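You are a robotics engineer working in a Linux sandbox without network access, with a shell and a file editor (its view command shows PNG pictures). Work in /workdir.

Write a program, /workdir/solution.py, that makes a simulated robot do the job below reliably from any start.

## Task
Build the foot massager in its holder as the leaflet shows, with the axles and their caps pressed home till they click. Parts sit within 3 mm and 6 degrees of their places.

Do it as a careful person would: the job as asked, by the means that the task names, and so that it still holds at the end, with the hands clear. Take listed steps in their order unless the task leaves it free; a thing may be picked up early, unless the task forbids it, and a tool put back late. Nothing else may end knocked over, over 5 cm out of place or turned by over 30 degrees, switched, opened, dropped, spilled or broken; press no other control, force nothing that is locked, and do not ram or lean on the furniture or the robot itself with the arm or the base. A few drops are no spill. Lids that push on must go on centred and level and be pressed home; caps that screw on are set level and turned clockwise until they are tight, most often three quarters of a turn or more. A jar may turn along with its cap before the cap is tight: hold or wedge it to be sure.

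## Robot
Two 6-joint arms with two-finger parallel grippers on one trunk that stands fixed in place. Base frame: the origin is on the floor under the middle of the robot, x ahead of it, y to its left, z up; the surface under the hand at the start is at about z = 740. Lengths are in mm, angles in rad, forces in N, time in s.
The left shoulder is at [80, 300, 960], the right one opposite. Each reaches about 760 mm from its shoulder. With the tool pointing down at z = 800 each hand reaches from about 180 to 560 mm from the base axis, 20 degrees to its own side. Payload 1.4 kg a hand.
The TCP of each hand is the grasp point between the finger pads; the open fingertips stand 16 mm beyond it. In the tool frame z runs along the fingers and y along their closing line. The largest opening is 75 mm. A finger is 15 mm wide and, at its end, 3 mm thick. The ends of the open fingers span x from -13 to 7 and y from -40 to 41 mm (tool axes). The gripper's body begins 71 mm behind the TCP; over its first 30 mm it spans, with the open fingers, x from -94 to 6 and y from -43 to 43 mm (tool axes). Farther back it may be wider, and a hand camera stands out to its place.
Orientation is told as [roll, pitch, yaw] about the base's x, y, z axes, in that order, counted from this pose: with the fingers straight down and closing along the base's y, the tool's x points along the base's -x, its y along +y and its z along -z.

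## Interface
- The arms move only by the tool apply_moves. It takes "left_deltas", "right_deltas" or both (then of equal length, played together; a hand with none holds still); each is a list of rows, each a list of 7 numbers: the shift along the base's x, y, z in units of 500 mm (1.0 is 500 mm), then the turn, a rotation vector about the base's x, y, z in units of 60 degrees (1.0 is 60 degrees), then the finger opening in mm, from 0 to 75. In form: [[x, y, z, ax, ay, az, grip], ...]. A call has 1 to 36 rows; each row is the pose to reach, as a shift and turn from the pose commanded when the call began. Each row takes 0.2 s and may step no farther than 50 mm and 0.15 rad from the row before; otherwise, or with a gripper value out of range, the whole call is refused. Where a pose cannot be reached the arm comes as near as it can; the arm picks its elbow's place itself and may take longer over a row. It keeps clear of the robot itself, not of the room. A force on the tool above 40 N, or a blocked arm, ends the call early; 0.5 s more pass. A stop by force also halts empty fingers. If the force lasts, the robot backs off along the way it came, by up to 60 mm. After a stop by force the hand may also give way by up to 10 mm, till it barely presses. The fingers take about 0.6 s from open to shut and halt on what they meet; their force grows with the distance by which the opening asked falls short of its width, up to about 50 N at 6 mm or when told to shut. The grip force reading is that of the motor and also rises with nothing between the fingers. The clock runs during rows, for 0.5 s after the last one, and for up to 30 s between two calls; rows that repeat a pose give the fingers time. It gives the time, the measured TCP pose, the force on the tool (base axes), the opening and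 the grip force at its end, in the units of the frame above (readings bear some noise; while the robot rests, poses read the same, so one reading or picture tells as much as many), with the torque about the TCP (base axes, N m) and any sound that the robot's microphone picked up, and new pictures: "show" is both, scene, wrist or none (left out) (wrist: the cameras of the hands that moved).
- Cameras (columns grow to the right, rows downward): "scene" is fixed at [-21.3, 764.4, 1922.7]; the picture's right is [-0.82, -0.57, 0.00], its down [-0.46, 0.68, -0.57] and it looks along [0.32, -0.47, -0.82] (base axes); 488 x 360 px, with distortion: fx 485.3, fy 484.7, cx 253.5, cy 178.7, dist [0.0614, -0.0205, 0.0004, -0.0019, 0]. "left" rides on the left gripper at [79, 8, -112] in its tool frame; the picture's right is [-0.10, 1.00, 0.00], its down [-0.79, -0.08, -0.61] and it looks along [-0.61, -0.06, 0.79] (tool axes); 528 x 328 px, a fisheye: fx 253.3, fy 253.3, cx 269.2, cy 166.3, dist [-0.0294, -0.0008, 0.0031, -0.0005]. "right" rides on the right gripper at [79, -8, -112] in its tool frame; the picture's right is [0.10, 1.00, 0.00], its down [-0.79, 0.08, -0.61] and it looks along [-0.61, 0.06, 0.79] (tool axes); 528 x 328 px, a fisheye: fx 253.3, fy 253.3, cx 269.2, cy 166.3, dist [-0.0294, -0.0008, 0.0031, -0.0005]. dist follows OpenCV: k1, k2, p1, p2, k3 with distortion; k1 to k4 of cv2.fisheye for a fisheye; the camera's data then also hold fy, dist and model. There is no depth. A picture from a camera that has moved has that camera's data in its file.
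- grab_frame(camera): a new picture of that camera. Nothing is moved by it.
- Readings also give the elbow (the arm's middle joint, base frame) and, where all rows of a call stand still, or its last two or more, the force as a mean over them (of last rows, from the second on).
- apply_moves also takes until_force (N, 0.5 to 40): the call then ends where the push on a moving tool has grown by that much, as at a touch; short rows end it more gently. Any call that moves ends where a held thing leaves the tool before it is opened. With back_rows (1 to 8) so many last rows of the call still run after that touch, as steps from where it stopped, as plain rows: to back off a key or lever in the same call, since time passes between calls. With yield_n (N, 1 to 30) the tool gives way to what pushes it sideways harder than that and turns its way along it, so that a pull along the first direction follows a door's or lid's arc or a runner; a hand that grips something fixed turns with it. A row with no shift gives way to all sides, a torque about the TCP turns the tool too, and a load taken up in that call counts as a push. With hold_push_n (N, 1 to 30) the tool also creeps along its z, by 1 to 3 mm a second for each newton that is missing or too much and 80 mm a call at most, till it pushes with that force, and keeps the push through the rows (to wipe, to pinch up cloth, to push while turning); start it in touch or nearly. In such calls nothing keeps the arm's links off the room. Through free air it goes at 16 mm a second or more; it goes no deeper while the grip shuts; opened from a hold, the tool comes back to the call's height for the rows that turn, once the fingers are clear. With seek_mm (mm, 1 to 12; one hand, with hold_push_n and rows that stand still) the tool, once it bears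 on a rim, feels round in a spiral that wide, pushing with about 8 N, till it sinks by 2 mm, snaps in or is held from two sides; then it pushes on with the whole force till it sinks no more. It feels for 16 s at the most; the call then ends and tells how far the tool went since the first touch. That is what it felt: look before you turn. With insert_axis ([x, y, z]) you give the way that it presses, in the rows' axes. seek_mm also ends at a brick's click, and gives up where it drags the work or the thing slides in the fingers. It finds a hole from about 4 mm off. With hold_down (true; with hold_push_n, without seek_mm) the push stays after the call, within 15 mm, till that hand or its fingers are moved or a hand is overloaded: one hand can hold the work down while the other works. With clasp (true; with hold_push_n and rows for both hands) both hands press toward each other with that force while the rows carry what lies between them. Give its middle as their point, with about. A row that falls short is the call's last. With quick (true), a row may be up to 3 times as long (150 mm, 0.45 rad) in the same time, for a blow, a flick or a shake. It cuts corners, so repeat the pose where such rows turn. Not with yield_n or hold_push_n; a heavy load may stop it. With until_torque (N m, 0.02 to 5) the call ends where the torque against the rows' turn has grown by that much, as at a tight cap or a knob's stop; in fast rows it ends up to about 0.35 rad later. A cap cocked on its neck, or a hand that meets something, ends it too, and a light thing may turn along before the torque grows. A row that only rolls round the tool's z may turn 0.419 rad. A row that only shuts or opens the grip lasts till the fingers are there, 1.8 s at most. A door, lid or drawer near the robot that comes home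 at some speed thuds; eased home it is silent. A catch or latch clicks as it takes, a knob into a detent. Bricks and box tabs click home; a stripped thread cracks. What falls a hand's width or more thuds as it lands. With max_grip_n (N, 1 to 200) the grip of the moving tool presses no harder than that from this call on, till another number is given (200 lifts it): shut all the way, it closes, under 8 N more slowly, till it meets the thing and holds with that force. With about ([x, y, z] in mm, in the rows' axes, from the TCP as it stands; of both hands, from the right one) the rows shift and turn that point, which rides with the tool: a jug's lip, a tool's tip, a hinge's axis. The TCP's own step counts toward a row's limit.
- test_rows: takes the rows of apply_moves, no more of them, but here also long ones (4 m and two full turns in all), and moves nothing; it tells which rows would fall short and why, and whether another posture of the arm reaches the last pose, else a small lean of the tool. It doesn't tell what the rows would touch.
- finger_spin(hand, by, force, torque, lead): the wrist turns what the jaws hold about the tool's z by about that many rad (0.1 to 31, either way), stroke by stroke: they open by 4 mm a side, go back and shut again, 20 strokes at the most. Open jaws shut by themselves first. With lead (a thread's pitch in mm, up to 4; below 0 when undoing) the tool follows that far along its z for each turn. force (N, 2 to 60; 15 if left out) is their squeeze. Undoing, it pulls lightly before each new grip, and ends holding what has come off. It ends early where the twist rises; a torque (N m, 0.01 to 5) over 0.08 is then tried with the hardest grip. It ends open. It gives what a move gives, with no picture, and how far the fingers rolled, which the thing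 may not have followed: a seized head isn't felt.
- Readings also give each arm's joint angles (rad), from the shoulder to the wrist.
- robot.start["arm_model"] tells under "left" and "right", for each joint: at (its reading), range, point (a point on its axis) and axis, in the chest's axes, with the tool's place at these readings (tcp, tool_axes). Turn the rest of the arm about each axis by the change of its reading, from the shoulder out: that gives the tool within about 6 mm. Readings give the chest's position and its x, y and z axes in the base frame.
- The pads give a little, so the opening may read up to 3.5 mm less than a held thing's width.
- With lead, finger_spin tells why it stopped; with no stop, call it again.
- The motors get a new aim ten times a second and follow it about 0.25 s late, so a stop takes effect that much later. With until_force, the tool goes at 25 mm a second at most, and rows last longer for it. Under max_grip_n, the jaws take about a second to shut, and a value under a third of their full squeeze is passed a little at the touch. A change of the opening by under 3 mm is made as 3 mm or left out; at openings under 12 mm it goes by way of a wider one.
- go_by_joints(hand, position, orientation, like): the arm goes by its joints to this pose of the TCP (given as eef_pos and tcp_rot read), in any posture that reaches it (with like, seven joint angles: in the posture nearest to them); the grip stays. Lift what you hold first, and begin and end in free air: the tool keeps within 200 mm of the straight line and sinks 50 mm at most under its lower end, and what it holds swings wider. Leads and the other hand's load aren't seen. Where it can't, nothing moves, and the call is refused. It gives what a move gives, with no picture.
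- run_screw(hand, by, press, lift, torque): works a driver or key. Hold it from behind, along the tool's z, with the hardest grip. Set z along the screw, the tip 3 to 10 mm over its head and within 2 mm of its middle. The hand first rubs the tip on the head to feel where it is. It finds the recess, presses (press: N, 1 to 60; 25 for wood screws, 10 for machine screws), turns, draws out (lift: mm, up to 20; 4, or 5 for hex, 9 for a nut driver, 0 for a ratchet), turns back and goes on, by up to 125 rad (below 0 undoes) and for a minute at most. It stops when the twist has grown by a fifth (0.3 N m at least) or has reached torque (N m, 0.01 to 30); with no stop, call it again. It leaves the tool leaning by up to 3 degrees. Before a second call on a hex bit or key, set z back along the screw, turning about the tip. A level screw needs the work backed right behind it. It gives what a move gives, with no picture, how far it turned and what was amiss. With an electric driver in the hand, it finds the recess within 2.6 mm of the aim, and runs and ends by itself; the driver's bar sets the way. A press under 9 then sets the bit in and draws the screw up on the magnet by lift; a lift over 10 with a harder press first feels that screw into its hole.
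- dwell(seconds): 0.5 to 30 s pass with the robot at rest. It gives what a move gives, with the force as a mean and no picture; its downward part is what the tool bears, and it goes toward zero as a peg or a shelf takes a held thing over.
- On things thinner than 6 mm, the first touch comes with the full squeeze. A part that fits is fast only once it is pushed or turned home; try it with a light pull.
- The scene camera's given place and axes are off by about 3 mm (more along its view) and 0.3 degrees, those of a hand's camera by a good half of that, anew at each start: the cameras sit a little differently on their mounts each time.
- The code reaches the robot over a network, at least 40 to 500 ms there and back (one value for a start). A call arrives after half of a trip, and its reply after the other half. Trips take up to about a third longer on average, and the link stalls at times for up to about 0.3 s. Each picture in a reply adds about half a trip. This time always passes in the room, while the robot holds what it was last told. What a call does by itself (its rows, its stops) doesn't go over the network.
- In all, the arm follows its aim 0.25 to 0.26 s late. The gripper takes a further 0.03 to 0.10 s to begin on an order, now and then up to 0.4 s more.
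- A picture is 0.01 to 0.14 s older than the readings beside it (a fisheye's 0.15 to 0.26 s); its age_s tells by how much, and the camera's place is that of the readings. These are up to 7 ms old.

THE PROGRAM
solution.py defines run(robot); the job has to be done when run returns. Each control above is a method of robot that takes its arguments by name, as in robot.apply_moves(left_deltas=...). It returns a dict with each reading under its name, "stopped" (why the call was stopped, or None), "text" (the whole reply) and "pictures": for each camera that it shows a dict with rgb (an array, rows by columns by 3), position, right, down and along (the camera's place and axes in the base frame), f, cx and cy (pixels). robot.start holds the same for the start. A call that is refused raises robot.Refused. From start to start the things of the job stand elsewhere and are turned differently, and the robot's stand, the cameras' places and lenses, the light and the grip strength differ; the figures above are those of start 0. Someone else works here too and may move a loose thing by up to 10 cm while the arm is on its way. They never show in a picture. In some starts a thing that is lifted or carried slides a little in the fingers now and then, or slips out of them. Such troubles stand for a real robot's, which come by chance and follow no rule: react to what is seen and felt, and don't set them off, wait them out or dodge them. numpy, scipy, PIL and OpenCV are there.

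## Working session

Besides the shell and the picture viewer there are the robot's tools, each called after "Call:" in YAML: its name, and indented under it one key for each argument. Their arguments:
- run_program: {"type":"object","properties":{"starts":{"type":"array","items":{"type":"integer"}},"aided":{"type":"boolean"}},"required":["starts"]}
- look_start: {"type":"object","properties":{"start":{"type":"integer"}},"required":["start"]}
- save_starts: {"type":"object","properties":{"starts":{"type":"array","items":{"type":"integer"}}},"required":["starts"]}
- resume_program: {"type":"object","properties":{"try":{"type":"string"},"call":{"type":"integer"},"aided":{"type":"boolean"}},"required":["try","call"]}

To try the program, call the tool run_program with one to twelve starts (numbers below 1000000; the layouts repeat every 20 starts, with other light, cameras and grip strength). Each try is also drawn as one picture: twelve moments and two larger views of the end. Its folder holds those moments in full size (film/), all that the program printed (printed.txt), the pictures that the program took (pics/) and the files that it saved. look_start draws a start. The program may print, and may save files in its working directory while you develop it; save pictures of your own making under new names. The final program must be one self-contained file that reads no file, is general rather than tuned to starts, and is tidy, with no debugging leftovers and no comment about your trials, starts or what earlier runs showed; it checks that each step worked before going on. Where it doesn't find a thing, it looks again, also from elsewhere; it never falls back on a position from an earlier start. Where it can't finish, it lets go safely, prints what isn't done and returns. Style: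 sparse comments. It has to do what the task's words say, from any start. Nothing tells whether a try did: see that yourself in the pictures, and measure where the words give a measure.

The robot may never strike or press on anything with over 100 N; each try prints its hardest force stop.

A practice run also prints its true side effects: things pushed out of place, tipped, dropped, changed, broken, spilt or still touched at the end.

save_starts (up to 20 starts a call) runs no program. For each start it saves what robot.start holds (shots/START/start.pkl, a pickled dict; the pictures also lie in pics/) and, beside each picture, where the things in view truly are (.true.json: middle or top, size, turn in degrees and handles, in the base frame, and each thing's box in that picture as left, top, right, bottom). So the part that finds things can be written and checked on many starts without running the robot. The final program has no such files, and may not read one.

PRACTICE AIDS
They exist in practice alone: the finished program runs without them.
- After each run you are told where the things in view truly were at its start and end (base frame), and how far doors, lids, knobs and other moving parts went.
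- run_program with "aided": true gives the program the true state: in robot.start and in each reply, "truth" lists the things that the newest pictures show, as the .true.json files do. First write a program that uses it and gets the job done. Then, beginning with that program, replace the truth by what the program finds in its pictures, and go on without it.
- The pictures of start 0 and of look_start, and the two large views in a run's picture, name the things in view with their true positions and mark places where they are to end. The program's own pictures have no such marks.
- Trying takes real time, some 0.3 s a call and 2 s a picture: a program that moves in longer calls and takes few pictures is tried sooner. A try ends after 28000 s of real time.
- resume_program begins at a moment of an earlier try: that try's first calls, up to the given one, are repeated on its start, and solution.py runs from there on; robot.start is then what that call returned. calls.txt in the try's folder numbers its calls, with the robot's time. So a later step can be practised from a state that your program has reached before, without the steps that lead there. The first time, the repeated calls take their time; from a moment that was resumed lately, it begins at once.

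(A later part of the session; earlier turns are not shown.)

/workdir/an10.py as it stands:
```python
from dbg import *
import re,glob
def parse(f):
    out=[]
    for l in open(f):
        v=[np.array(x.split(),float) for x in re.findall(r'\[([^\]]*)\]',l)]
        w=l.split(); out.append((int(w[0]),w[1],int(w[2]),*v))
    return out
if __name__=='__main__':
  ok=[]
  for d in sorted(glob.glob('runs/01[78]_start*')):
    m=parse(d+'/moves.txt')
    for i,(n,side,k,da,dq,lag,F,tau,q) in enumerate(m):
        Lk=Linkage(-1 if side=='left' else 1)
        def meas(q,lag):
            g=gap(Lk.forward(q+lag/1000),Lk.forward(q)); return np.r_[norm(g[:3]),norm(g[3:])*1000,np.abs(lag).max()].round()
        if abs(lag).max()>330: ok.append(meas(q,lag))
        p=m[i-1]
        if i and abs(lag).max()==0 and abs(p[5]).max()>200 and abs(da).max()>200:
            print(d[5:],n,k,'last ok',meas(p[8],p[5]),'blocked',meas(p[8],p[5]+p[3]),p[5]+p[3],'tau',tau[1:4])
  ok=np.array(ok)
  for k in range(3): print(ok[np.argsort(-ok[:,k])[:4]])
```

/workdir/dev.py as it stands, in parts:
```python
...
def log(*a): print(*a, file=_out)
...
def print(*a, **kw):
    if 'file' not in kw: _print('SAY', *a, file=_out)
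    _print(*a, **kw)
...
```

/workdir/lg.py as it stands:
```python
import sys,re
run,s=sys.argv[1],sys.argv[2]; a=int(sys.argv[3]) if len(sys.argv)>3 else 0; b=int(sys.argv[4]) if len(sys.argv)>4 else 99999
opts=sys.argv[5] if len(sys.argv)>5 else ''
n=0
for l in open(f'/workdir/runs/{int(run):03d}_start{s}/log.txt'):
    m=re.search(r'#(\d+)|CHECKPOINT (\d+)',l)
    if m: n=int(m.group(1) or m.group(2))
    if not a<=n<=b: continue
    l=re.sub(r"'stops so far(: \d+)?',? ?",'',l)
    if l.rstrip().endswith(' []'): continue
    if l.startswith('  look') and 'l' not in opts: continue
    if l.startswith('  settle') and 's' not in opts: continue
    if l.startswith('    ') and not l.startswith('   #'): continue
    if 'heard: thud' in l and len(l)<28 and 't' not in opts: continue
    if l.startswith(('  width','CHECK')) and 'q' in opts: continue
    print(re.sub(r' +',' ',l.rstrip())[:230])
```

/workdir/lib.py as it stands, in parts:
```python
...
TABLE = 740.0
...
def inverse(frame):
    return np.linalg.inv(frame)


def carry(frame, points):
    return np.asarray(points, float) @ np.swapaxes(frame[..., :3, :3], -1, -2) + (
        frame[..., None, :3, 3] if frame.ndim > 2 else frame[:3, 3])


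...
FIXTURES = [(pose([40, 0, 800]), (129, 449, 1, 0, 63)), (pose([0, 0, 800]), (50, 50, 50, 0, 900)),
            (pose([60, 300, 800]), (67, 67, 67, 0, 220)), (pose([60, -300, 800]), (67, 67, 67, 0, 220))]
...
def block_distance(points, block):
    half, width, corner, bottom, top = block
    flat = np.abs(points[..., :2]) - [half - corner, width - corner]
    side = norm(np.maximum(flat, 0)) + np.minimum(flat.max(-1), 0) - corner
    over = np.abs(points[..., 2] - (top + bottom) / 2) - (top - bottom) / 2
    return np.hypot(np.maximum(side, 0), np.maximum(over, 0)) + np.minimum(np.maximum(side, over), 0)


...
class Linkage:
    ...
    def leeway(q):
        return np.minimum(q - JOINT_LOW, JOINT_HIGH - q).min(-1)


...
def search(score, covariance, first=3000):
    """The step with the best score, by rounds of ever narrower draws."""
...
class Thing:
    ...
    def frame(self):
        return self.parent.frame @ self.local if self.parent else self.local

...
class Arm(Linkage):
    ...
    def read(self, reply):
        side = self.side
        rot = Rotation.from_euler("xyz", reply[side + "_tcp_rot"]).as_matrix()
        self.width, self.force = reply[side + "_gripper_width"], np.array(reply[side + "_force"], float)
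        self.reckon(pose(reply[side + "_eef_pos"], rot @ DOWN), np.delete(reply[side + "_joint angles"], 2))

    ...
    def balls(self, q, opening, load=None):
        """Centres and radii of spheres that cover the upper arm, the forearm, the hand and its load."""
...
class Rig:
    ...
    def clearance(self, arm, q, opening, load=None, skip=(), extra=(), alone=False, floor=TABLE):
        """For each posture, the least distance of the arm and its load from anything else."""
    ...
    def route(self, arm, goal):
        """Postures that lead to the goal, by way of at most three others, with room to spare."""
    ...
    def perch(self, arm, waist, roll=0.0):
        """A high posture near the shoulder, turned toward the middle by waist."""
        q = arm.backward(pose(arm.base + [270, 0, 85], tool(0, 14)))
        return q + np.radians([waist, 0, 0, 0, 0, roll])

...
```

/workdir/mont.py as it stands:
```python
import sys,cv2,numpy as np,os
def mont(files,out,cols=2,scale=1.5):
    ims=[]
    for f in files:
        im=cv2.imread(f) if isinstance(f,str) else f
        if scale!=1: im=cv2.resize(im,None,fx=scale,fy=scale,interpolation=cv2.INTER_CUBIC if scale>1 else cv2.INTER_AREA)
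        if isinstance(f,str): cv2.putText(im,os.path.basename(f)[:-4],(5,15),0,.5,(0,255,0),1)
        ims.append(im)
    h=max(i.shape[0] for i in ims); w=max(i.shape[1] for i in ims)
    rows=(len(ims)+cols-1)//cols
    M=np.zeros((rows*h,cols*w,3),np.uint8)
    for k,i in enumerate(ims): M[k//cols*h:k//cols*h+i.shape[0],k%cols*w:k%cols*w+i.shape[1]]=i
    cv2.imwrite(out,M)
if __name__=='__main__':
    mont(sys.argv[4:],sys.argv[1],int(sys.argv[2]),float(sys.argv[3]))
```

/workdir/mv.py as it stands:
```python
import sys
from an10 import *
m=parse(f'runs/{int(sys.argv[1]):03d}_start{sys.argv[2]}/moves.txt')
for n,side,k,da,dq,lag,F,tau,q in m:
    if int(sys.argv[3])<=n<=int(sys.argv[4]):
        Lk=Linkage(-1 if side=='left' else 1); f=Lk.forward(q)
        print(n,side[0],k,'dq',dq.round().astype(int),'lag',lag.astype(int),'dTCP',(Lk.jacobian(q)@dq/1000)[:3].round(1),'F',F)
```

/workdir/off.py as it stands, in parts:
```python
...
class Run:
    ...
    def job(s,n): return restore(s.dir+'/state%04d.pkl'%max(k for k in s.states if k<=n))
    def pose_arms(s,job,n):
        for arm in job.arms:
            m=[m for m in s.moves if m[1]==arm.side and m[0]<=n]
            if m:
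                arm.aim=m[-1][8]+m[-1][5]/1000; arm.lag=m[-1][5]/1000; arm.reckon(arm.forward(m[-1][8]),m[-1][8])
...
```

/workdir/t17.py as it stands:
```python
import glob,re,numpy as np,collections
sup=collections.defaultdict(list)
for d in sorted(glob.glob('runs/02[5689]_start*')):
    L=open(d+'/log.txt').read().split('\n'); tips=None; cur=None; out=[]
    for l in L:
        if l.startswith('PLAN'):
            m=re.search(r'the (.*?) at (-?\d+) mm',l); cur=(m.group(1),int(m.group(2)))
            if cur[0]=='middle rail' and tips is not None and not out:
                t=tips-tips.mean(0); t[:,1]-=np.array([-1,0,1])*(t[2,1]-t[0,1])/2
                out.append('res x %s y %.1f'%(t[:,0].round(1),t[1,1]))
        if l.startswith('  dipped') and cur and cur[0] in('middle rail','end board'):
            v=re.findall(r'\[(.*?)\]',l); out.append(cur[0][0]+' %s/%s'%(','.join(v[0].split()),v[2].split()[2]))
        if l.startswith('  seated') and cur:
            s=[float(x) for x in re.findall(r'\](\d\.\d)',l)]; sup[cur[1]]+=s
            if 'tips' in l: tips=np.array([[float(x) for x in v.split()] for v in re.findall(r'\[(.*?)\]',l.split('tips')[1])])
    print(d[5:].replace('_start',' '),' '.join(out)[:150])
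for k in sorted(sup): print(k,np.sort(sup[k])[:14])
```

```bash
cd /workdir; sed -i 's/v\[2\].split()\[2\]/v[-1].split()[2]/' t17.py; python3 t17.py
```

```text
025 20 m 1.3,-1.1,-0.9/4. m 1.6,-1.2,-0.5/3.6 m 2.3,-2.1,-0.1/2.7 m -0.,-0.4,-0.5/3. m 0.7,-0.6,-0./3.3 m 4.2,-2.3,0.8/2.8 m 2.3,-2.,-0.2/2.6 m 1.5,-0.9,-0.2
025 26 m -0.,0.6,-19./-0.1
025 27 m -0.2,-0.5,-15.9/0.2 e 0.5,0.8,-18.8/-0.4
025 29 m 0.7,0.3,-16.3/-0.2 e 0.2,0.3,-15.9/-0.4
026 24 
026 28 res x [-1.4 -0.1  1.5] y -0.3 m 0.4,-1.,-20./-2.2 e -0.5,-0.7,-18.5/-1.8
026 30 res x [-1.  -1.   1.9] y 0.8 m -0.5,-0.7,-19.3/-2.6 e 0.6,-0.5,-17.1/-0.9
026 31 res x [-0.9 -0.3  1.2] y -0.1 m 0.2,0.8,-20.1/-1.4 e 0.7,0.1,-18.8/0.
026 32 res x [ 1.  -0.1 -1. ] y -1.5 m -0.2,-0.8,-17.4/-0.6 e -0.2,-1.2,-23.4/1.4
026 33 res x [-0.4  0.2  0.1] y 2.6 m -0.6,-0.1,-22./-0.9 e -1.3,-0.4,-18.9/0.2
028 34 res x [-0.6  1.9 -1.3] y 1.9 m 0.5,0.2,-20.7/-0.8 e 0.3,0.4,-17.6/-0.4
028 35 res x [ 0.2 -0.6  0.3] y 2.4 m -0.8,-0.2,-21.3/-1.5 e -0.1,-0.1,-20.9/-0.7
028 36 res x [-0.3 -0.6  0.9] y 0.3 m 0.1,-0.5,-17.6/-0.3 e -0.4,0.1,-17.7/-1.2
029 37 res x [ 0.6 -0.6  0.1] y -1.2 m -0.6,-0.8,-21.2/-1.8 e 0.5,-0.6,-18.5/-0.9
029 38 res x [ 0.6  0.2 -0.9] y -0.4 m -0.3,0.5,-20.3/-0.9 e -0.5,0.9,-22.3/-1.5
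029 39 res x [ 0.4  0.2 -0.5] y 1.0 m -1.2,0.2,-22./-2. e -1.1,-0.3,-18.2/-1.8
029 49 res x [-0.5  0.7 -0.3] y -0.7 m -0.1,0.2,-19.1/0.3 e -0.1,0.3,-21.1/-0.7
029 55 
029 56 res x [-2.7  1.5  1.3] y -1.3 m -6.5,-0.4,-11.6/2.5 e 1.5,-0.6,0.9/5.6 e 3.,-0.5,-0.6/3.2 e 8.1,-0.8,3.1/5.1 e 2.9,0.1,2.2/3.9 e 2.5,0.,0.9/4.6 e 2.6,
-14 [0.7 0.7 0.8 0.8 0.8 0.8 0.8 0.9 0.9 0.9 0.9 0.9 0.9 0.9]
0 [0.2 0.2 0.5 0.5 0.5 0.5 0.5 0.5 0.6 0.6 0.6 0.6 0.7 0.8]
42 [0.3 0.4 0.5 0.5 0.5 0.6 0.6 0.6 0.6 0.6 0.6 0.6 0.7 0.7]
84 [0.  0.2 0.2 0.3 0.3 0.3 0.4 0.4 0.5 0.6 0.6 0.6 0.6]
98 [0.  0.  0.2 0.3 0.3 0.4 0.5 0.5 0.5 0.5 0.5 0.5 0.5 0.6]
140 [0.  0.1 0.1 0.1 0.1 0.4 0.5 0.5 0.5 0.5 0.6 0.6 0.6 0.6]
182 [0.8 0.9 0.9 0.9 0.9 0.9 0.9 0.9 1.  1.  1.  1. ]
201 [0.8 0.8 0.8 0.9 0.9 0.9 0.9 0.9 0.9 0.9 0.9 0.9 0.9 0.9]
```

```bash
cd /workdir; cat > t18.py <<'E'
import glob,re,numpy as np,collections
th=collections.defaultdict(collections.Counter)
for d in sorted(glob.glob('runs/02[689]_start*')):
    L=open(d+'/log.txt').read().split('\n'); cur=None; dip=False; thud=False
    for l in L+['CHECKPOINT']:
        if l.startswith('CHECKPOINT') or l.startswith('  seated'):
            if dip and cur: th[cur][thud]+=1
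            dip=thud=False
        if l.startswith('PLAN'): cur=int(re.search(r'at (-?\d+) mm',l).group(1))
        if l.startswith('  dipped'): dip=True; thud=False
        if 'thud' in l: thud=True
        if l.startswith('SAY'): dip=False
for k in sorted(th): print(k,dict(th[k]))
E
python3 t18.py; python3 lg.py 29 55 | grep -v registered | tail -32 | cut -c1-170 | head -24; for s in 37 38 39 49; do echo == $s; python3 lg.py 29 $s | grep -v registered | grep -A7 "^DROP #" | grep -v "CHECK\|SAY Trying again: let\|width" | cut -c1-150; done
```

```text
-14 {False: 41}
42 {True: 36, False: 4}
84 {True: 12, False: 1}
98 {False: 23, True: 16}
140 {False: 36, True: 1}
182 {False: 12}
201 {False: 33, True: 1}
CHECKPOINT 120 clock 239.0 wall 226 cpu 23
 MAP #121 +axl[ 583. -225.][ 0.62 0.78 -0. ]1.00
 MAP #124 +axl[ 570. -216.][ 0.67 0.74 -0. ]0.92
SAY Trying again: no axle is within reach.
CHECKPOINT 125 clock 250.6 wall 236 cpu 27
SAY Trying again: no axle is within reach.
CHECKPOINT 127 clock 255.3 wall 240 cpu 29
SAY Trying again: no axle is within reach.
CHECKPOINT 129 clock 260.5 wall 245 cpu 31
SAY Trying again: no axle is within reach.
CHECKPOINT 133 clock 267.1 wall 251 cpu 33
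SAY Trying again: no axle is within reach.
CHECKPOINT 135 clock 271.0 wall 255 cpu 36
SAY Trying again: no axle is within reach.
CHECKPOINT 136 clock 271.0 wall 259 cpu 38
SAY Trying again: no axle is within reach.
CHECKPOINT 137 clock 271.0 wall 263 cpu 41
SAY Trying again: no axle is within reach.
CHECKPOINT 138 clock 271.0 wall 267 cpu 43
SAY Trying again: no axle is within reach.
CHECKPOINT 139 clock 271.0 wall 271 cpu 45
SAY Trying again: no axle is within reach.
CHECKPOINT 140 clock 271.0 wall 275 cpu 48
SAY Trying again: no axle is within reach.
== 37
DROP #293 the ribbed roller at 42 mm over hole 2 [517. 461. 791.]
 MAP #299 +rib[439. 427.][-0.52 0.85 0. ]1.00
 MAP #302 +rib[427. 446.][-0. 0. 1.]0.99
PLAN #302 the ribbed roller at 42 mm over hole 2 left [448. 246. 740.] [ 0.45 -0.23 -0.87]
 dipped #322 [ 0.8 0.5 -18.5] [ 2.3 -0.1] F [-2.3 1.3 0.3]
--
DROP #748 the cap at 201 mm over hole 2 [343. -37. 874.]
 MAP #754 +cap[338. -32.][-0. 0. 1.]0.83
 MAP #758 +cap[339. -31.][-0. 0. 1.]0.92
PLAN #758 the cap at 201 mm over hole 2 left [339. -31. 740.] [ 0.3 -0.49 -0.82]
 dipped #791 [-0. 0.1 -6.2] [0.3 1.6] F [-2. 1.6 1. ]
== 38
DROP #648 the knobbed roller at 140 mm over hole 2 [ 523. -169. 805.]
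 MAP #657 +kno[ 534. -188.][-0.34 0.94 -0. ]1.00
 MAP #661 +kno[ 526. -167.][-0. -0. 1.]0.72
PLAN #661 the knobbed roller at 140 mm over hole 2 right [ 526. -167. 740.] [ 0.07 0.57 -0.82]
 dipped #682 [ 0.5 0.2 -21.1] [0.5 0.6] F [-1.5 -0.7 -0.2]
--
DROP #748 the end board at 182 mm over hole 2 [397. 423. 794.]
 MAP #787 +end[402. 428.][-0. -0. 1.]1.00
 MAP #791 +end[402. 428.][-0. 0. 1.]1.00
PLAN #791 the end board at 182 mm over hole 2 left [402. 428. 740.] [ 0.65 -0.4 -0.64]
 dipped #819 [ -0.5 0.9 -22.3] [0.2 0.6] F [-5.1 2. -1.5]
== 39
DROP #428 the ribbed roller at 98 mm over hole 2 [ 255. -115. 804.]
 MAP #434 +rib[ 228. -170.][ 0.24 0.97 -0. ]0.94
PLAN #437 the ribbed roller at 98 mm over hole 2 left [578. 159. 740.] [ 0.13 -0.75 -0.64]
 dipped #479 [ -0.7 0.2 -17.9] [0.8 0.2] F [-3.8 3.9 -0.8]
--
DROP #666 the cap at 201 mm over hole 3 [ 433. -404. 801.]
 MAP #672 +cap[ 364. -350.][ 0.86 0.51 -0. ]0.83
 MAP #675 +cap[ 372. -345.][-0. 0. 1.]1.00
PLAN #675 the cap at 201 mm over hole 3 right [ 342. -393. 740.] [ 0.53 0.47 -0.71]
 dipped #698 [ 0.8 0.1 -7.8] [0.8 1.9] F [-4.9 -0.5 -0.6]
== 49
DROP #557 the ribbed roller at 140 mm over hole 1 [284. 213. 883.]
 MAP #566 +rib[284. 252.][0.08 1. 0. ]1.00
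 MAP #570 +rib[284. 252.][0.09 1. 0. ]0.98
PLAN #570 the ribbed roller at 140 mm over hole 1 left [284. 252. 759.] [-0.05 -0.57 -0.82]
 dipped #591 [ -1.1 0.7 -17.2] [-0.6 1.9] F [-2. 0.9 0.2]
--
DROP #689 the cap at 201 mm over hole 3 [ 422. -190. 902.]
 MAP #698 +cap[ 310. -127.][-0. -0. 1.]0.83
 MAP #702 +cap[ 309. -122.][ 0. -0. -1.]1.00
PLAN #702 the cap at 201 mm over hole 3 right [ 384. -377. 740.] [ 0.62 0.18 -0.77]
 dipped #722 [ 1. 1.1 -4.7] [0.7 2.4] F [-1.6 -1. 1.1]
```

```bash
cd /workdir/runs/029_start55; python3 ../../lg.py 29 55 95 125 | grep -v registered | cut -c1-150; ls o1[12]*; python3 ../../mont.py /workdir/v/m.png 2 0.6 o121_scene.jpg o124_*.jpg
```

```text
 pressed #98 False [24] [ 0.8 0.7 -9.2] [0.8 0.7] 0.2 F [-1.5 4. 0.2]
 #101 ['heard: snap']
 pressed #102 True [42] [ 0.8 0.1 -13.6] [0.8 0.1] 0.1 F [ 0.6 -1.2 0.4]
CHECKPOINT 104 clock 205.1 wall 197 cpu 20
PLAN #105 the axle at -14 mm over hole 1 right [ 552. -222. 748.] [ 0.72 0.48 -0.5 ]
 width 8.6 in hand [86.75 -0.23 55.24] [-0.87 0. -0.5 ] 0.37
DROP #115 the axle at -14 mm over hole 1 [ 543. -216. 795.]
SAY Trying again: let fall on purpose.
CHECKPOINT 120 clock 239.0 wall 226 cpu 23
 MAP #121 +axl[ 583. -225.][ 0.62 0.78 -0. ]1.00
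 MAP #124 +axl[ 570. -216.][ 0.67 0.74 -0. ]0.92
SAY Trying again: no axle is within reach.
CHECKPOINT 125 clock 250.6 wall 236 cpu 27
o112_right.jpg
o121_scene.jpg
o124_right.jpg
o126_scene.jpg
o128_scene.jpg
```

View /workdir/v/m.png

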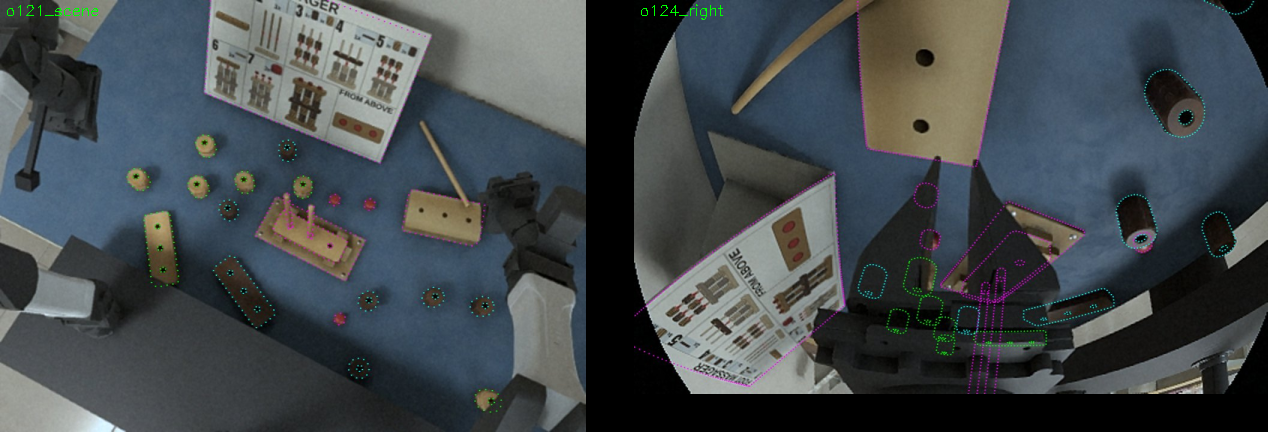

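```bash
cd /workdir; python3 lg.py 29 38 0 9999 s | grep -v registered | grep -B5 -A4 "does not get" | cut -c1-150; echo; python3 lg.py 29 49 0 140 | grep -v "registered\|CHECK" | cut -c1-190 | head -24; python3 lg.py 29 39 | grep -B4 -A3 "held back" | cut -c1-150;  python3 lg.py 29 37 | grep -B3 -A3 "not where" | cut -c1-150
```

```text
CHECKPOINT 101 clock 184.9 wall 179 cpu 19
PLAN #102 the axle at -14 mm over hole 1 right [ 524. -411. 748.] [ 0.57 -0.65 -0.5 ]
 settle #109 2 2 calls [ 1.4 0.7 2.3 0. -0.6 -0.1] -> [ 0.3 -0.5 0.9 0.3 -0.1 0.1]
 width 8.8 in hand [87.24 -0.93 55.08] [-0.88 -0.01 -0.48] 0.42
 settle #135 13 14 calls [ 2.2 -0.5 -1.5 0.1 -0.7 0. ] -> [ 2.1 0. 0.6 -0.2 -0.4 -0.5]
SAY Trying again: the right arm does not get to its place.
CHECKPOINT 154 clock 272.0 wall 287 cpu 23
 settle #175 13 14 calls [ 1.4 0.3 -1.2 0.1 0.2 0. ] -> [ 2.5 -0.4 -0.2 -0.1 -0.4 0.5]
 settle #191 13 14 calls [ 2.3 -0.3 0.1 -0.1 -0.4 0. ] -> [ 3.5 -0.7 0.5 0.1 -0.6 -1.3]
 settle #207 13 14 calls [ 2.6 0.3 0.3 0.1 -0.4 0. ] -> [ 1.7 0.2 0.2 -0.2 -0.1 -0.1]
--
 seated [ 1. 0.7 -0.1]0.5 [0.7 0.1 0.4]0.6 [-0.4 -0.9 0. ]0.7 tips [1.7 1.3] [ 1.3 -1. ] [ 0.2 -2.1]
CHECKPOINT 413 clock 702.5 wall 739 cpu 59
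PLAN #414 the middle rail at 84 mm over hole 2 left [ 251. -151. 740.] [-0.06 -0.7 -0.71]
 settle #420 0 0 calls [ 1.2 -0.7 1.9 -0.5 -0.4 -0.2] -> [ 1.2 -0.7 1.9 -0.5 -0.4 -0.2]
 width 49.3 in hand [-8.24 0.87 32.81] [-0.71 -0. -0.71] 0.57
SAY Trying again: the left arm does not get to its place.
REDO #451 the axle at -14 mm over hole 2 [ 2.4 -2.5 -0.4]
TAKEOVER right [-0. 0.86 -0.51]
 settle #460 3 3 calls [ 1.1 0.5 2.9 -0. -0.5 0.2] -> [ 1.2 0.9 1.3 -0.2 -0.3 0.1]
 width 8.7 in hand [160.66 -1.01 97.38] [-0.87 -0. -0.5 ] 0.33

 MAP #5 23
SURVEY #24 {'holder': 1, 'stand': 1, 'board': 2, 'roller': 12, 'cap': 3, 'axle': 3, 'leaflet': 1} 6
ASIDE knobbed roller [509. -13. 740.]
PLAN #24 the knobbed roller at 140 mm over hole 2 right [509. -13. 740.] [ 0.42 -0.02 -0.91]
 width 37.1 in hand [ 8.58 -0.23 26.91] [-0.44 0.01 -0.9 ] 0.72
RELAY leave [ 530. -375. 740.]
PLAN #42 the axle at -14 mm over hole 3 left [ 572. -115. 748.] [ 0.38 -0.78 -0.5 ]
 width 9.0 in hand [64.36 1.35 42.15] [-0.87 0.01 -0.49] 0.3
DROPS {13: np.float64(0.3), 19: np.float64(0.3)}
 dipped #68 [ 1.4 -0.7 -4.3] [ 1.4 -0.7] F [-2.2 1.8 5. ]
 pressed #73 False [42] [ 2.3 -0.9 -8. ] [ 2.3 -0.9] 0.1 F [-1.7 0.9 0.1]
 #78 ['heard: snap']
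 pressed #79 True [42] [ 2.3 -0.7 -12.8] [ 2.3 -0.7] 0.3 F [-0.6 -0.7 1. ]
PLAN #82 the axle at -14 mm over hole 2 right [ 535. -203. 748.] [ 0.61 0.62 -0.5 ]
 width 9.0 in hand [63.83 0.27 42.32] [-0.87 -0. -0.49] 0.16
SAY Trying again: the left arm has no free way.
SAY Trying again: the left arm has no free way.
 dipped #113 [ 0.4 2.3 -7.3] [0.4 2.3] F [-5. -0.9 4.2]
 pressed #118 False [42] [ 0.1 1.7 -11.9] [0.1 1.7] 0.1 F [-2. -0.9 0.1]
 #121 ['heard: snap']
 pressed #122 True [42] [ 0.1 1.3 -16.7] [0.1 1.3] 0.0 F [1.6 0.2 1.2]
PLAN #125 the axle at -14 mm over hole 1 right [ 552. -159. 748.] [ 0.62 0.61 -0.5 ]
 MAP #127 -axl[ 551. -158.] -axl[ 551. -158.]
SAY Trying again: the axle is not where it was.
PLAN #546 the knobbed roller at 140 mm over hole 2 left [584. 236. 740.] [ 0.73 0.24 -0.64]
 registered left [-0.4 0.2 2.5] [ 0.7 -0.5 -0.5]
 width 35.5 in hand [16.31 -0.19 19.74] [-0.77 -0.01 -0.63] 0.29
 dipped #583 [ -0.1 -0.4 -21.6] [1.7 0.3] F [-3.4 3.6 0. ]
SAY Trying again: the left arm was held back.
CHECKPOINT 587 clock 1018.6 wall 1066 cpu 90
PLAN #588 the ribbed roller at 140 mm over hole 1 right [ 642. -143. 740.] [ 0.31 0.7 -0.64]
 width 35.5 in hand [16.51 2.14 20.96] [-0.77 0. -0.64] 0.6
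CHECKPOINT 223 clock 425.5 wall 427 cpu 37
PLAN #224 the ribbed roller at 0 mm over hole 1 right [ 443. -299. 740.] [ 0.34 -0.47 -0.82]
 MAP #226 +rib[ 419. -391.] -rib[ 443. -299.]
SAY Trying again: the ribbed roller is not where it was.
CHECKPOINT 227 clock 433.2 wall 432 cpu 39
PLAN #228 the ribbed roller at 0 mm over hole 1 left [443. 370. 740.] [ 0.32 0.48 -0.82]
 width 36.7 in hand [11.46 -1.63 25.4 ] [-0.57 0.01 -0.82] 0.59
```

```bash
cd /workdir; python3 mv.py 29 38 116 154 | cut -c1-150; python3 lg.py 29 38 207 240 s | grep -v registered | cut -c1-150 | head; python3 lg.py 29 38 420 520 s | grep -v registered | cut -c1-150;  python3 mv.py 29 38 428 450 | cut -c1-150
```

```text
118 r 8 dq [  21   58  107 -206   47   46] lag [  4  23  12 -22  20   2] dTCP [ -2.7   2.3 -47.6] F [-0.1 -0.8  2.8]
119 r 1 dq [ 0 -2  0  0  0  0] lag [0 2 0 0 0 0] dTCP [ 0.  -0.   0.6] F [ 0.9 -0.5 -0.1]
122 r 5 dq [  0   0   0   5   0 -13] lag [ 0  4  0 -5  2 -7] dTCP [-0.5 -0.  -0.1] F [-0.1 -0.6 -0.1]
123 r 5 dq [ -4   1   0   4  -2 -12] lag [ 3  2  0 -4  2 -8] dTCP [ 0.3 -1.2 -0.3] F [0.7 0.3 0.3]
124 r 5 dq [ -2   2   0   1 -10 -16] lag [ 2  3  0 -1  5 -2] dTCP [0.1 0.5 0.2] F [-1.   1.5  0.3]
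125 r 5 dq [-1  2  0  2  1 -3] lag [ 1  1  0 -2  3 -1] dTCP [-0.2 -0.4 -0.6] F [-0.9  0.6  0.1]
126 r 5 dq [ 0  0  0  2  0 -2] lag [ 0  0  0 -2  2 -3] dTCP [-0.1 -0.   0.1] F [-0.9 -0.1 -0.3]
127 r 5 dq [2 0 0 0 0 0] lag [-2  0  0  0  2 -6] dTCP [-0.4  0.6 -0.1] F [-0.6 -0.1  0.2]
128 r 5 dq [-1  0  0 -9  6 24] lag [ 1  0  0 -3  0 -5] dTCP [ 1.  -0.9 -0.4] F [ 0.7  0.6 -0.3]
129 r 5 dq [ 2  0  0  2  0 -4] lag [ 0  0  0 -2  0 -8] dTCP [-0.3  0.5 -0. ] F [ 0.7 -0.5  0.7]
130 r 5 dq [ 0 -1  1  4  0 -8] lag [ 0  1 -1 -3  0 -4] dTCP [-0.4  0.   0.2] F [ 0.1 -0.4  1.5]
131 r 5 dq [1 0 1 0 0 0] lag [ -1   0  -1   0   0 -12] dTCP [-0.3  0.3 -0.1] F [ 2.2 -0.9 -0.2]
132 r 5 dq [ -1   0   0   4   0 -10] lag [ 1  0  0 -4  2 -4] dTCP [-0.3 -0.3 -0.1] F [ 2.1 -0.9  0.4]
133 r 5 dq [-2  5 -3  3 -2  0] lag [ 2  0 -4 -3  2  0] dTCP [ 0.2 -0.5 -1. ] F [-0.6  0.9  0.9]
134 r 5 dq [  0   0   0 -10   0  21] lag [ 0  0  0 -3  0 -1] dTCP [1.1 0.  0.3] F [1.8 0.3 0.2]
135 r 5 dq [ 0  0  0  2  0 -4] lag [ 0  0  0 -2  0 -7] dTCP [-0.3  0.1 -0. ] F [ 2.   0.  -0.7]
138 r 5 dq [ 1 -2  2  0  0 -1] lag [ -4   2  -2   0   0 -16] dTCP [-0.5  0.4  0.3] F [ 3.5 -2.3  1.8]
139 r 5 dq [-1  0  2  2  0 -9] lag [ -4  -1  -2  -2   0 -10] dTCP [-0.3 -0.5 -0.6] F [ 1.  -0.9  0.4]
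140 r 5 dq [ -2   0   0 -10   0  24] lag [-3  0  0 -7  0 -6] dTCP [ 1.1 -0.5  0.2] F [0.7 1.4 0. ]
141 r 5 dq [  0   1  -1   8  -1 -18] lag [-2 -1  1 -8  1 -3] dTCP [-0.8  0.  -0.4] F [-1.5 -0.1  0.8]
142 r 5 dq [ 1  3 -1  0  1  2] lag [-1  0 -8  0  2 -2] dTCP [-0.   0.4 -0.7] F [-0.4  0.1 -0.4]
143 r 5 dq [-1  0  0  2  0 -6] lag [ -1  -4  -1  -1   0 -10] dTCP [ 0.  -0.5  0. ] F [ 3.4 -0.2  0. ]
144 r 5 dq [1 1 0 0 0 2] lag [-1 -1 -7  0  2 -2] dTCP [-0.2  0.5 -0.2] F [-0.2 -0.1 -0.7]
145 r 5 dq [-1 -1  0  2  0 -5] lag [ -1  -4   0  -2   0 -10] dTCP [-0.1 -0.5  0.2] F [ 0.7 -0.2 -1.1]
146 r 5 dq [ 0  0 -1  1  0  0] lag [ 0 -1 -8 -1  2  0] dTCP [-0.1 -0.1 -0.1] F [-1.6  0.6 -2. ]
147 r 5 dq [ 0  1 -1  1 -1  0] lag [-1 -1 -7 -1  1  0] dTCP [0.1 0.4 0.2] F [-0.2  0.6 -0.9]
148 r 5 dq [0 0 0 2 1 0] lag [ 0  0 -7 -2  2  0] dTCP [-0.1 -0.2  0. ] F [-3.2  0.4 -0.9]
149 r 5 dq [  1   9 -15  13   0   2] lag [ -1  -7   6 -13   0  -2] dTCP [1.4 0.6 0. ] F [1.3 0.1 0.1]
150 r 5 dq [ 0 -2  2  3  0 -7] lag [ -2  -2  -2  -3   0 -13] dTCP [-0.7 -0.   0.2] F [ 3.6 -0.5  0.2]
151 r 5 dq [ 0  0  0  2  0 -6] lag [ -2  -3   0  -2  -1 -14] dTCP [-0.1 -0.2 -0.1] F [ 1.4  0.5 -0.7]
152 l 6 dq [  -7 -156  -34  198    0    0] lag [ -5 -26 -18  28  -1  -1] dTCP [ 1.3  5.3 38.3] F [-0.8 -0.5 -3.3]
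153 r 1 dq [0 0 0 0 0 0] lag [0 0 0 0 0 0] dTCP [-0.1 -0.  -0.1] F [-0.5  0.  -0.4]
154 r 6 dq [  2 -66 -72 134   0   2] lag [ -3 -26 -25  31   0  -2] dTCP [-2.9  0.7 39.2] F [ 0.9  0.2 -3.7]
 settle #207 13 14 calls [ 2.6 0.3 0.3 0.1 -0.4 0. ] -> [ 1.7 0.2 0.2 -0.2 -0.1 -0.1]
 settle #223 13 14 calls [ 2.4 -0.3 0. -0.2 -0.1 0. ] -> [ 2.4 0.1 -0. -0.2 -0.3 -0. ]
 dipped #224 [ 1.5 -0.1 3.1] [ 1.5 -0.1] F [-4.3 0.2 5.6]
 pressed #229 False [42] [ 1.4 0.3 -0.5] [1.4 0.3] 0.7 F [0.4 0. 2.2]
 #231 ['heard: snap']
 pressed #232 True [42] [ 0.8 -0.1 -3.7] [ 0.8 -0.1] 0.6 F [0. 0. 0.6]
 seated [-1.5 -0.5 0.9]0.8 [-0.5 -1.7 -0. ]0.8 [ 0.7 -3.6 0. ]1.0
CHECKPOINT 238 clock 407.2 wall 450 cpu 29
PLAN #239 the ribbed roller at 0 mm over hole 3 right [ 394. -305. 740.] [ 0.25 0.52 -0.82]
 settle #420 0 0 calls [ 1.2 -0.7 1.9 -0.5 -0.4 -0.2] -> [ 1.2 -0.7 1.9 -0.5 -0.4 -0.2]
 width 49.3 in hand [-8.24 0.87 32.81] [-0.71 -0. -0.71] 0.57
SAY Trying again: the left arm does not get to its place.
REDO #451 the axle at -14 mm over hole 2 [ 2.4 -2.5 -0.4]
TAKEOVER right [-0. 0.86 -0.51]
 settle #460 3 3 calls [ 1.1 0.5 2.9 -0. -0.5 0.2] -> [ 1.2 0.9 1.3 -0.2 -0.3 0.1]
 width 8.7 in hand [160.66 -1.01 97.38] [-0.87 -0. -0.5 ] 0.33
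 settle #463 1 1 calls [-2. 0. 0. 0.3 -0.7 0. ] -> [-1.1 0.4 0.2 0.3 -0.5 -0.4]
 trued #463 1 [-1.3 0.5] F [ 0.9 -0.1 1.2]
REDO #465 the axle at -14 mm over hole 1 [ 2.8 -0.2 0.6]
TAKEOVER right [ 0. 0.86 -0.51]
 settle #470 0 0 calls [-0.4 0.5 -1.6 -0. 0.1 -0. ] -> [-0.4 0.5 -1.6 -0. 0.1 -0. ]
 width 8.8 in hand [127.98 0.41 78.61] [-0.87 -0.01 -0.49] 0.28
 settle #477 5 5 calls [-2. -2.9 0.1 1.2 -1. 0. ] -> [ 0.4 -1.5 0.1 1. -0.1 -1.1]
 trued #477 5 [-1.2 0.7] F [0. 0.3 0.4]
REDO #479 the axle at -14 mm over hole 3 [ 2.6 -2.1 -0.4]
TAKEOVER right [ 0.74 -0.44 -0.5 ]
 settle #486 1 1 calls [ 0.3 -0.2 3.3 0.6 -0.5 -0.3] -> [-1.3 0.3 2.1 0.5 0.3 0.2]
 width 8.7 in hand [161.08 -0.12 95.04] [-0.87 -0.01 -0.49] 0.65
 settle #488 0 0 calls [-0.2 0.7 0. -0.2 -0.1 0. ] -> [-0.2 0.7 0. -0.2 -0.1 0. ]
CHECKPOINT 490 clock 841.0 wall 910 cpu 69
 settle #505 5 5 calls [ 3.6 -0.2 5.9 -0.5 -1.1 -0.1] -> [-0.1 -0.4 1.8 -0.5 0.1 -0.1]
 settle #507 0 0 calls [ 0. 0. 2.2 -0.5 0.1 -0.1] -> [ 0. 0. 2.2 -0.5 0.1 -0.1]
 dipped #509 [ -0.3 0.5 -20.3] [-0.2 -0. ] F [-4.3 3. -0.9]
 settle #509 0 0 calls [-0.4 0.7 0. -1.8 -1.5 -0.1] -> [-0.4 0.7 0. -1.8 -1.5 -0.1]
 seated [-0.2 0.2 0.1]0.2 tips [0.1 0.9] [-0.2 -0.4] [-1.2 -0.5]
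CHECKPOINT 515 clock 885.8 wall 949 cpu 73
PLAN #516 the knobbed roller at 98 mm over hole 3 right [ 276. -460. 740.] [ 0.48 0.32 -0.82]
428 r 1 dq [ 0  2  0 -3 -2  6] lag [ 0 -2  0  3  2 -6] dTCP [0.9 0.5 0.1] F [-0.5  0.  -0.2]
431 l 3 dq [  -2  -51  164 -129  -11  -16] lag [ -7 -38  10 -28 -25 -13] dTCP [ -2.2   1.2 -17.7] F [ 6.4 -4.5  2.7]
432 l 2 dq [ 2  2  2 -4  2  0] lag [-2 -2 -2  4 -2  0] dTCP [ 0.  -0.7 -1.6] F [ 1.9 -1.3  0.9]
435 l 5 dq [0 0 0 0 0 3] lag [ 0 -6 -9  0 -4  2] dTCP [-0.2 -0.1  0.1] F [-1.7  1.2 -2.2]
436 l 5 dq [2 0 0 0 0 0] lag [ -2  -5 -10   0  -4   3] dTCP [-0.6 -0.7  0.4] F [1.5 0.4 0. ]
437 l 5 dq [ 0 -1  1 -1  0  0] lag [  0  -6 -10   1   0   0] dTCP [0.2 0.1 0.3] F [ 3.2 -2.3  0.1]
438 l 5 dq [1 0 3 0 0 5] lag [ -1  -6 -12   0   0  -1] dTCP [-0.9  0.  -1. ] F [ 2.9 -0.5  0.1]
439 l 5 dq [-2  0  0  0  2  0] lag [  2  -6 -12   0   0   0] dTCP [1.2 1.1 0. ] F [ 0.5 -0.5 -0.2]
440 l 5 dq [ 0  0 -2  2 -3 -1] lag [  0  -5 -10  -2  -7  -2] dTCP [-0.2 -0.1  0.5] F [-0.3 -0.4 -1.3]
441 l 5 dq [ 0 -1  2 -2 -2  1] lag [  0  -3 -14   2  -5  -1] dTCP [-0.2 -0.3  0.1] F [ 3.3 -2.2  0.5]
442 l 5 dq [-1  0 -2  2 -1 -3] lag [  1  -5 -10  -2  -4   0] dTCP [0.3 0.4 0.2] F [ 0.  -0.3 -0.4]
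443 l 5 dq [ 2  0  0  0 -3  2] lag [ -2  -3 -12   0  -4  -2] dTCP [-1.2 -1.   0.2] F [-0.7  1.3 -0.3]
444 l 5 dq [3 0 0 0 5 0] lag [ -3  -4 -12   0  -2   0] dTCP [-0.3 -0.6 -0.1] F [-3.2  2.4 -2.2]
445 l 5 dq [-1  0  0  0  8  0] lag [  1  -6 -10   0  -1   0] dTCP [ 1.3  1.2 -0.4] F [-1.7  0.2 -1.2]
446 l 5 dq [ 0  1 -2  0 -2  0] lag [ 0 -6 -8  0 -4  0] dTCP [ 0.1 -0.3  0.6] F [-4.2  2.7 -2.9]
447 l 5 dq [ -2   0 -22   4   0   0] lag [ 2 -5 13 -4 -5  0] dTCP [ 3.1 -0.8  7.2] F [ 1.9 -1.2  0.2]
448 l 5 dq [  2   0   0   0 -21  -2] lag [-2  0  9  0  8 -1] dTCP [-3.2 -2.6  1. ] F [ 0.7 -0.4 -0.2]
449 l 1 dq [0 0 0 0 0 0] lag [0 0 0 0 0 0] dTCP [-0.2 -0.1 -0.1] F [-0.5  0.2 -2.1]
450 l 6 dq [   0   77 -283  225    0    0] lag [ -1  24 -21  16   0   0] dTCP [-6.5  4.6 33.1] F [-8.1  6.3 -5.4]
```

```bash
cd /workdir/runs/029_start38; python3 ../../lg.py 29 38 109 137 l | cut -c1-170;  python3 ../../mont.py /workdir/v/m.png 2 0.7 o111_right.jpg o117_left.jpg o117_right.jpg o121_left.jpg
```

```text
 registered right [-1.7 3.3 2.7] [-0.2 0.4 0.3]
 look #111 right moved [0.3 1. 0.5] 0.37deg sup 94000 load [87.2 -0.9 55.1] [-50.1 -0.4 -27.2] 0.42 0.1s
 width 8.8 in hand [87.24 -0.93 55.08] [-0.88 -0.01 -0.48] 0.42
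 look #117 right moved [-0.9 -1.3 0.2] 0.11deg sup 99987755998993 load [87. -1.2 57. ] [-49. -0.3 -29.2] 0.75 0.5s
 look #117 left moved [1.1 0.6 0.2] 0.11deg sup 9999877959980908993 0.5s
 look #121 right moved [1.6 0.5 0.3] 0.16deg sup 999877955598993 load [87.9 -1.2 56.5] [-48.9 -0.3 -29.2] 0.73 0.6s
 look #121 left moved [-0. -0. -0.1] 0.01deg sup 9999877959580908993 0.6s
 look #137 right moved [-0.8 1.4 0.3] 0.23deg sup 999887956399993 load [88. -1.2 56.1] [-49. -0.3 -29.2] 0.73 0.6s
 look #137 left moved [-0. -0. -0.1] 0.02deg sup 9999887959380909993 0.7s
SAY Trying again: the right arm does not get to its place.
```

View /workdir/v/m.png

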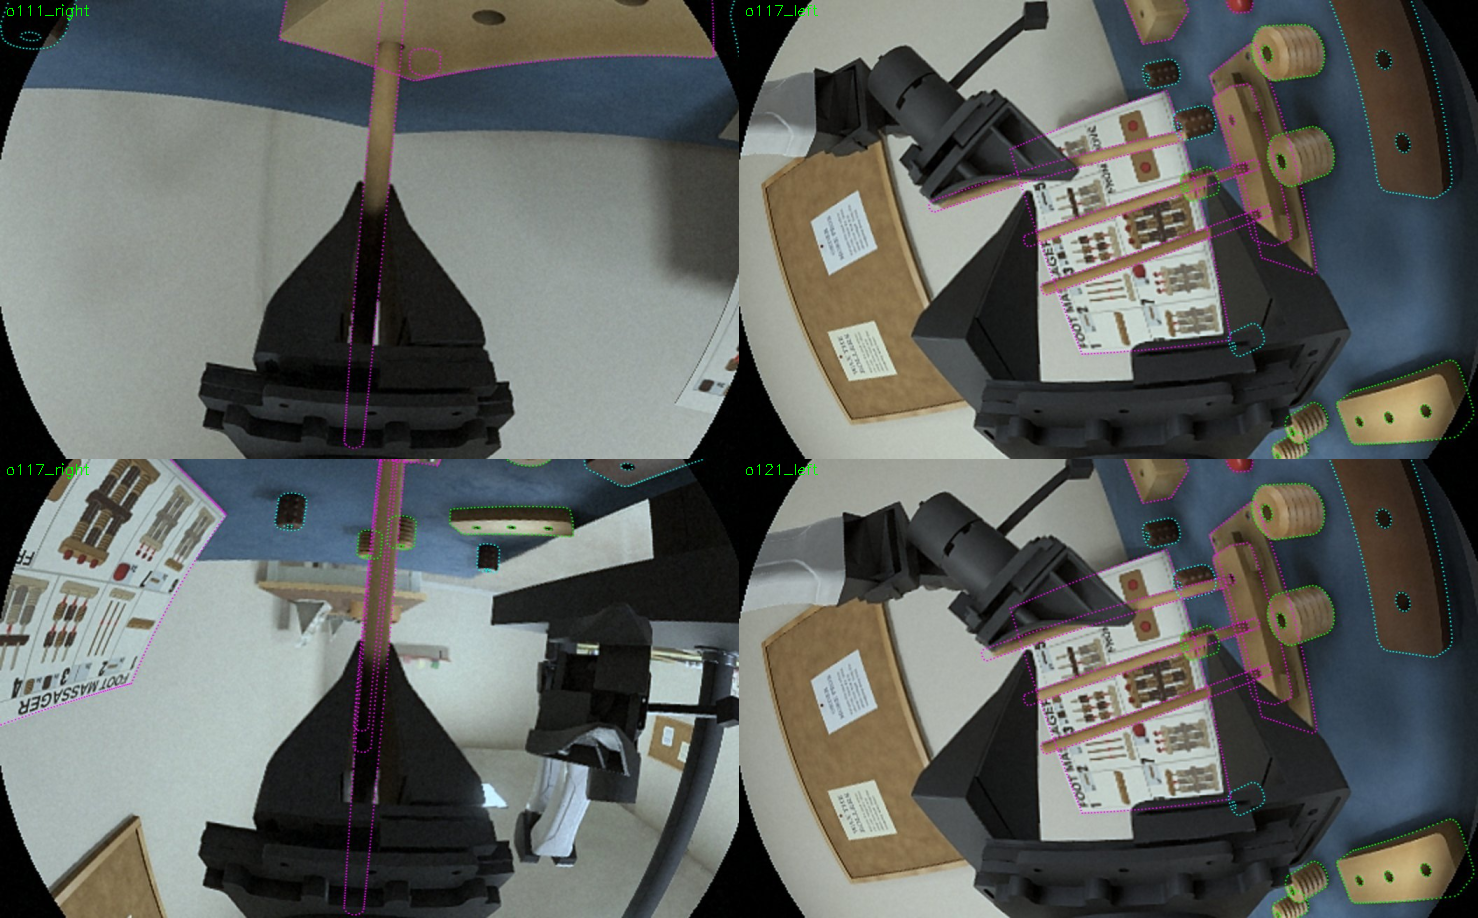

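```bash
cd /workdir/runs/029_start49; python3 ../../lg.py 29 49 82 160 | grep -v "registered\|CHECK" | cut -c1-200 | tail -n +8;  (cd ../..; python3 mv.py 29 49 82 104 | cut -c1-150); python3 ../../mont.py /workdir/v/m.png 3 0.55 o084_right.jpg o125_scene.jpg o127_right.jpg
```

```text
 pressed #122 True [42] [ 0.1 1.3 -16.7] [0.1 1.3] 0.0 F [1.6 0.2 1.2]
PLAN #125 the axle at -14 mm over hole 1 right [ 552. -159. 748.] [ 0.62 0.61 -0.5 ]
 MAP #127 -axl[ 551. -158.] -axl[ 551. -158.]
SAY Trying again: the axle is not where it was.
 MAP #130 +axl[ 520. -258.] +axl[ 520. -258.]
PLAN #130 the axle at -14 mm over hole 1 right [ 520. -258. 748.] [ 0.69 0.52 -0.5 ]
 width 8.7 in hand [62.6 -0.4 42.28] [-0.87 0.01 -0.49] 0.22
 dipped #150 [-0. 0.2 -4.6] [-0. 0.2] F [-4.1 -0.3 4.9]
 pressed #155 False [42] [-0.8 0.1 -9.2] [-0.8 0.1] 0.2 F [-1.3 0.1 0. ]
 #158 ['heard: snap']
 pressed #159 True [42] [ -0.7 -0.1 -14.1] [-0.7 -0.1] 0.3 F [-1.2 0.2 -0.3]
83 r 17 dq [-126 -619 1267 -939 -162  368] lag [  8  18   9 -29  20  15] dTCP [-230.7   -7.3    6.4] F [ 0.4 -1.2  2. ]
85 r 4 dq [ 58 108 -86 -65  44  57] lag [  9  25 -17 -30  18  12] dTCP [ 23.5  22.4 -15. ] F [-3.6 -1.4  1.4]
87 r 7 dq [ 21  37 -29 -20  19  18] lag [  9  26 -20 -28  16  11] dTCP [ 7.7  7.7 -5.7] F [-4.5 -0.6  2.1]
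88 r 5 dq [-2 -1  1 -8 -8 -9] lag [ 2  1 -1 -2  0  2] dTCP [1.1 0.1 1.8] F [0.3 0.2 0.9]
89 r 1 dq [0 0 0 0 0 0] lag [ 1  1 -1 -2  0  2] dTCP [-0.  0.  0.] F [ 0.9 -0.7  0.2]
91 r 7 dq [  -2 -136  -41  187    0   -2] lag [  2 -33 -21  28   0   1] dTCP [-5.8 -1.2 48.5] F [-0.6 -1.  -2.6]
92 r 14 dq [-457 -480 -466 1575  646  465] lag [ -7 -20 -16  22  21  12] dTCP [-399.9  -44.1  213.7] F [ 1.   1.3 -2.4]
93 l 7 dq [ -8 -62 -49  95   2  -3] lag [ -4 -26 -33  43   1  -2] dTCP [ 1.8  3.5 38.6] F [-0.3 -0.5 -3.2]
94 r 1 dq [ 1  2  0  0 -2 -1] lag [-1 -2  0  0  2  1] dTCP [ 0.4  0.2 -0.3] F [ 1.1 -0.1  0.4]
95 r 1 dq [  5   0   9   0   5 -18] lag [  6   0  11  -2  17 -12] dTCP [-1.7  0.3 -2.5] F [ 0.5 -1.   1.5]
96 l 5 dq [ -2 -31 -90 120   0  -2] lag [ -7 -35 -22  30   1  -1] dTCP [-0.3  2.2 36.2] F [ 0.  -0.7 -3.4]
97 r 1 dq [-2  0  0  0 -2  0] lag [2 0 0 0 2 0] dTCP [-0.1 -0.1 -0. ] F [0.  0.4 0.4]
98 l 33 dq [-1444  -813   433  -129 -1051 -2012] lag [ -5   7 -14 -22 -12  -3] dTCP [-232.2  232.2   96.6] F [-1.7 -1.9 -2.7]
99 r 22 dq [  849   875  -436  -157 -1074 -1602] lag [  5  23 -24 -20 -22 -15] dTCP [-159.7  493.2 -145.8] F [-6.  -1.5 -0.2]
100 l 16 dq [1325  349  548 -738  473 1850] lag [  3  24   2 -18  18  25] dTCP [-245.  -251.6 -181.7] F [0.3 0.2 1. ]
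101 l 1 dq [ 0 -1  0 -2  2  5] lag [ 0  1  0  2 -2 -5] dTCP [ 0.8 -0.2  0.5] F [ 0.8 -1.1  0.2]
104 r 9 dq [  -1   49  101 -164   12    3] lag [  0  27   7 -18  19  -2] dTCP [ -0.3  -2.4 -47.2] F [ 0.1 -0.2  1.6]
```

View /workdir/v/m.png

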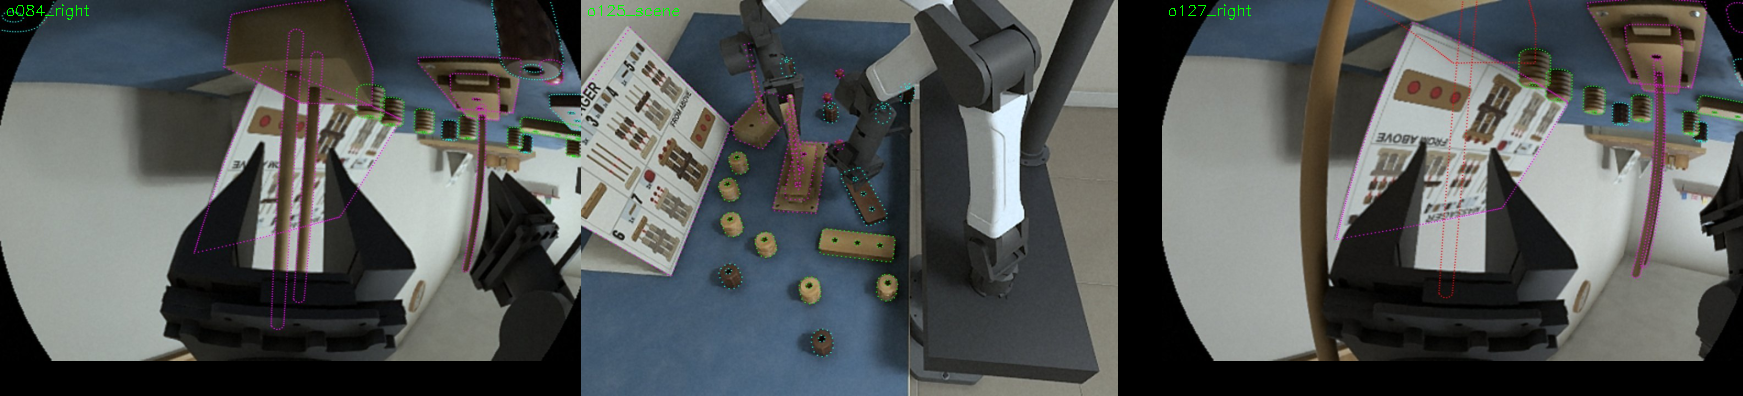

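```bash
cd /workdir; cat > t19.py <<'E'
from off import *
R=Run(29,49); print(R.states[:8]); job=R.job(94); arm=job.arms[0]
R.pose_arms(job,92)
print(arm.angles.round(2),arm.frame[:3,3].round(),arm.frame[:3,2].round(2),arm.width)
goal=job.perch(arm,-25)
print('ends',job.clearance(arm,np.array([arm.angles,goal]),arm.width,None,floor=TABLE+30), 'alone',job.clearance(arm,np.array([arm.angles,goal]),arm.width,None,floor=TABLE+30,alone=True),'leeway',arm.leeway(arm.angles))
c,r=arm.balls(arm.angles[None],int(arm.width))
for name,fr,b in [(t.kind.name,t.frame,t.kind.block) for t in job.map.things]+[('fix',f,b) for f,b in FIXTURES]:
    d=(block_distance(carry(inverse(fr),c),b)-r)[0,5:]
    if d.min()<45: print(name,fr[:3,3].round(),d.min().round(),c[0,5+d.argmin()].round(),r[5+d.argmin()])
for k in range(4):
    try: print(len(job.route(arm,goal)))
    except Blocked: print('blocked')
E
python3 t19.py
```

```text
[24, 41, 81, 94, 97, 124, 129, 165]
[1.01 0.88 1.29 1.24 2.61 1.99] [399.  13. 848.] [ 0.65  0.59 -0.47] 26.1
ends [ 24.92 134.96] alone [ 24.92 134.96] leeway 0.07217525637555755
axle [433.  46. 751.] 25.0 [399.  34. 847.] 2.5
59
blocked
blocked
blocked
```

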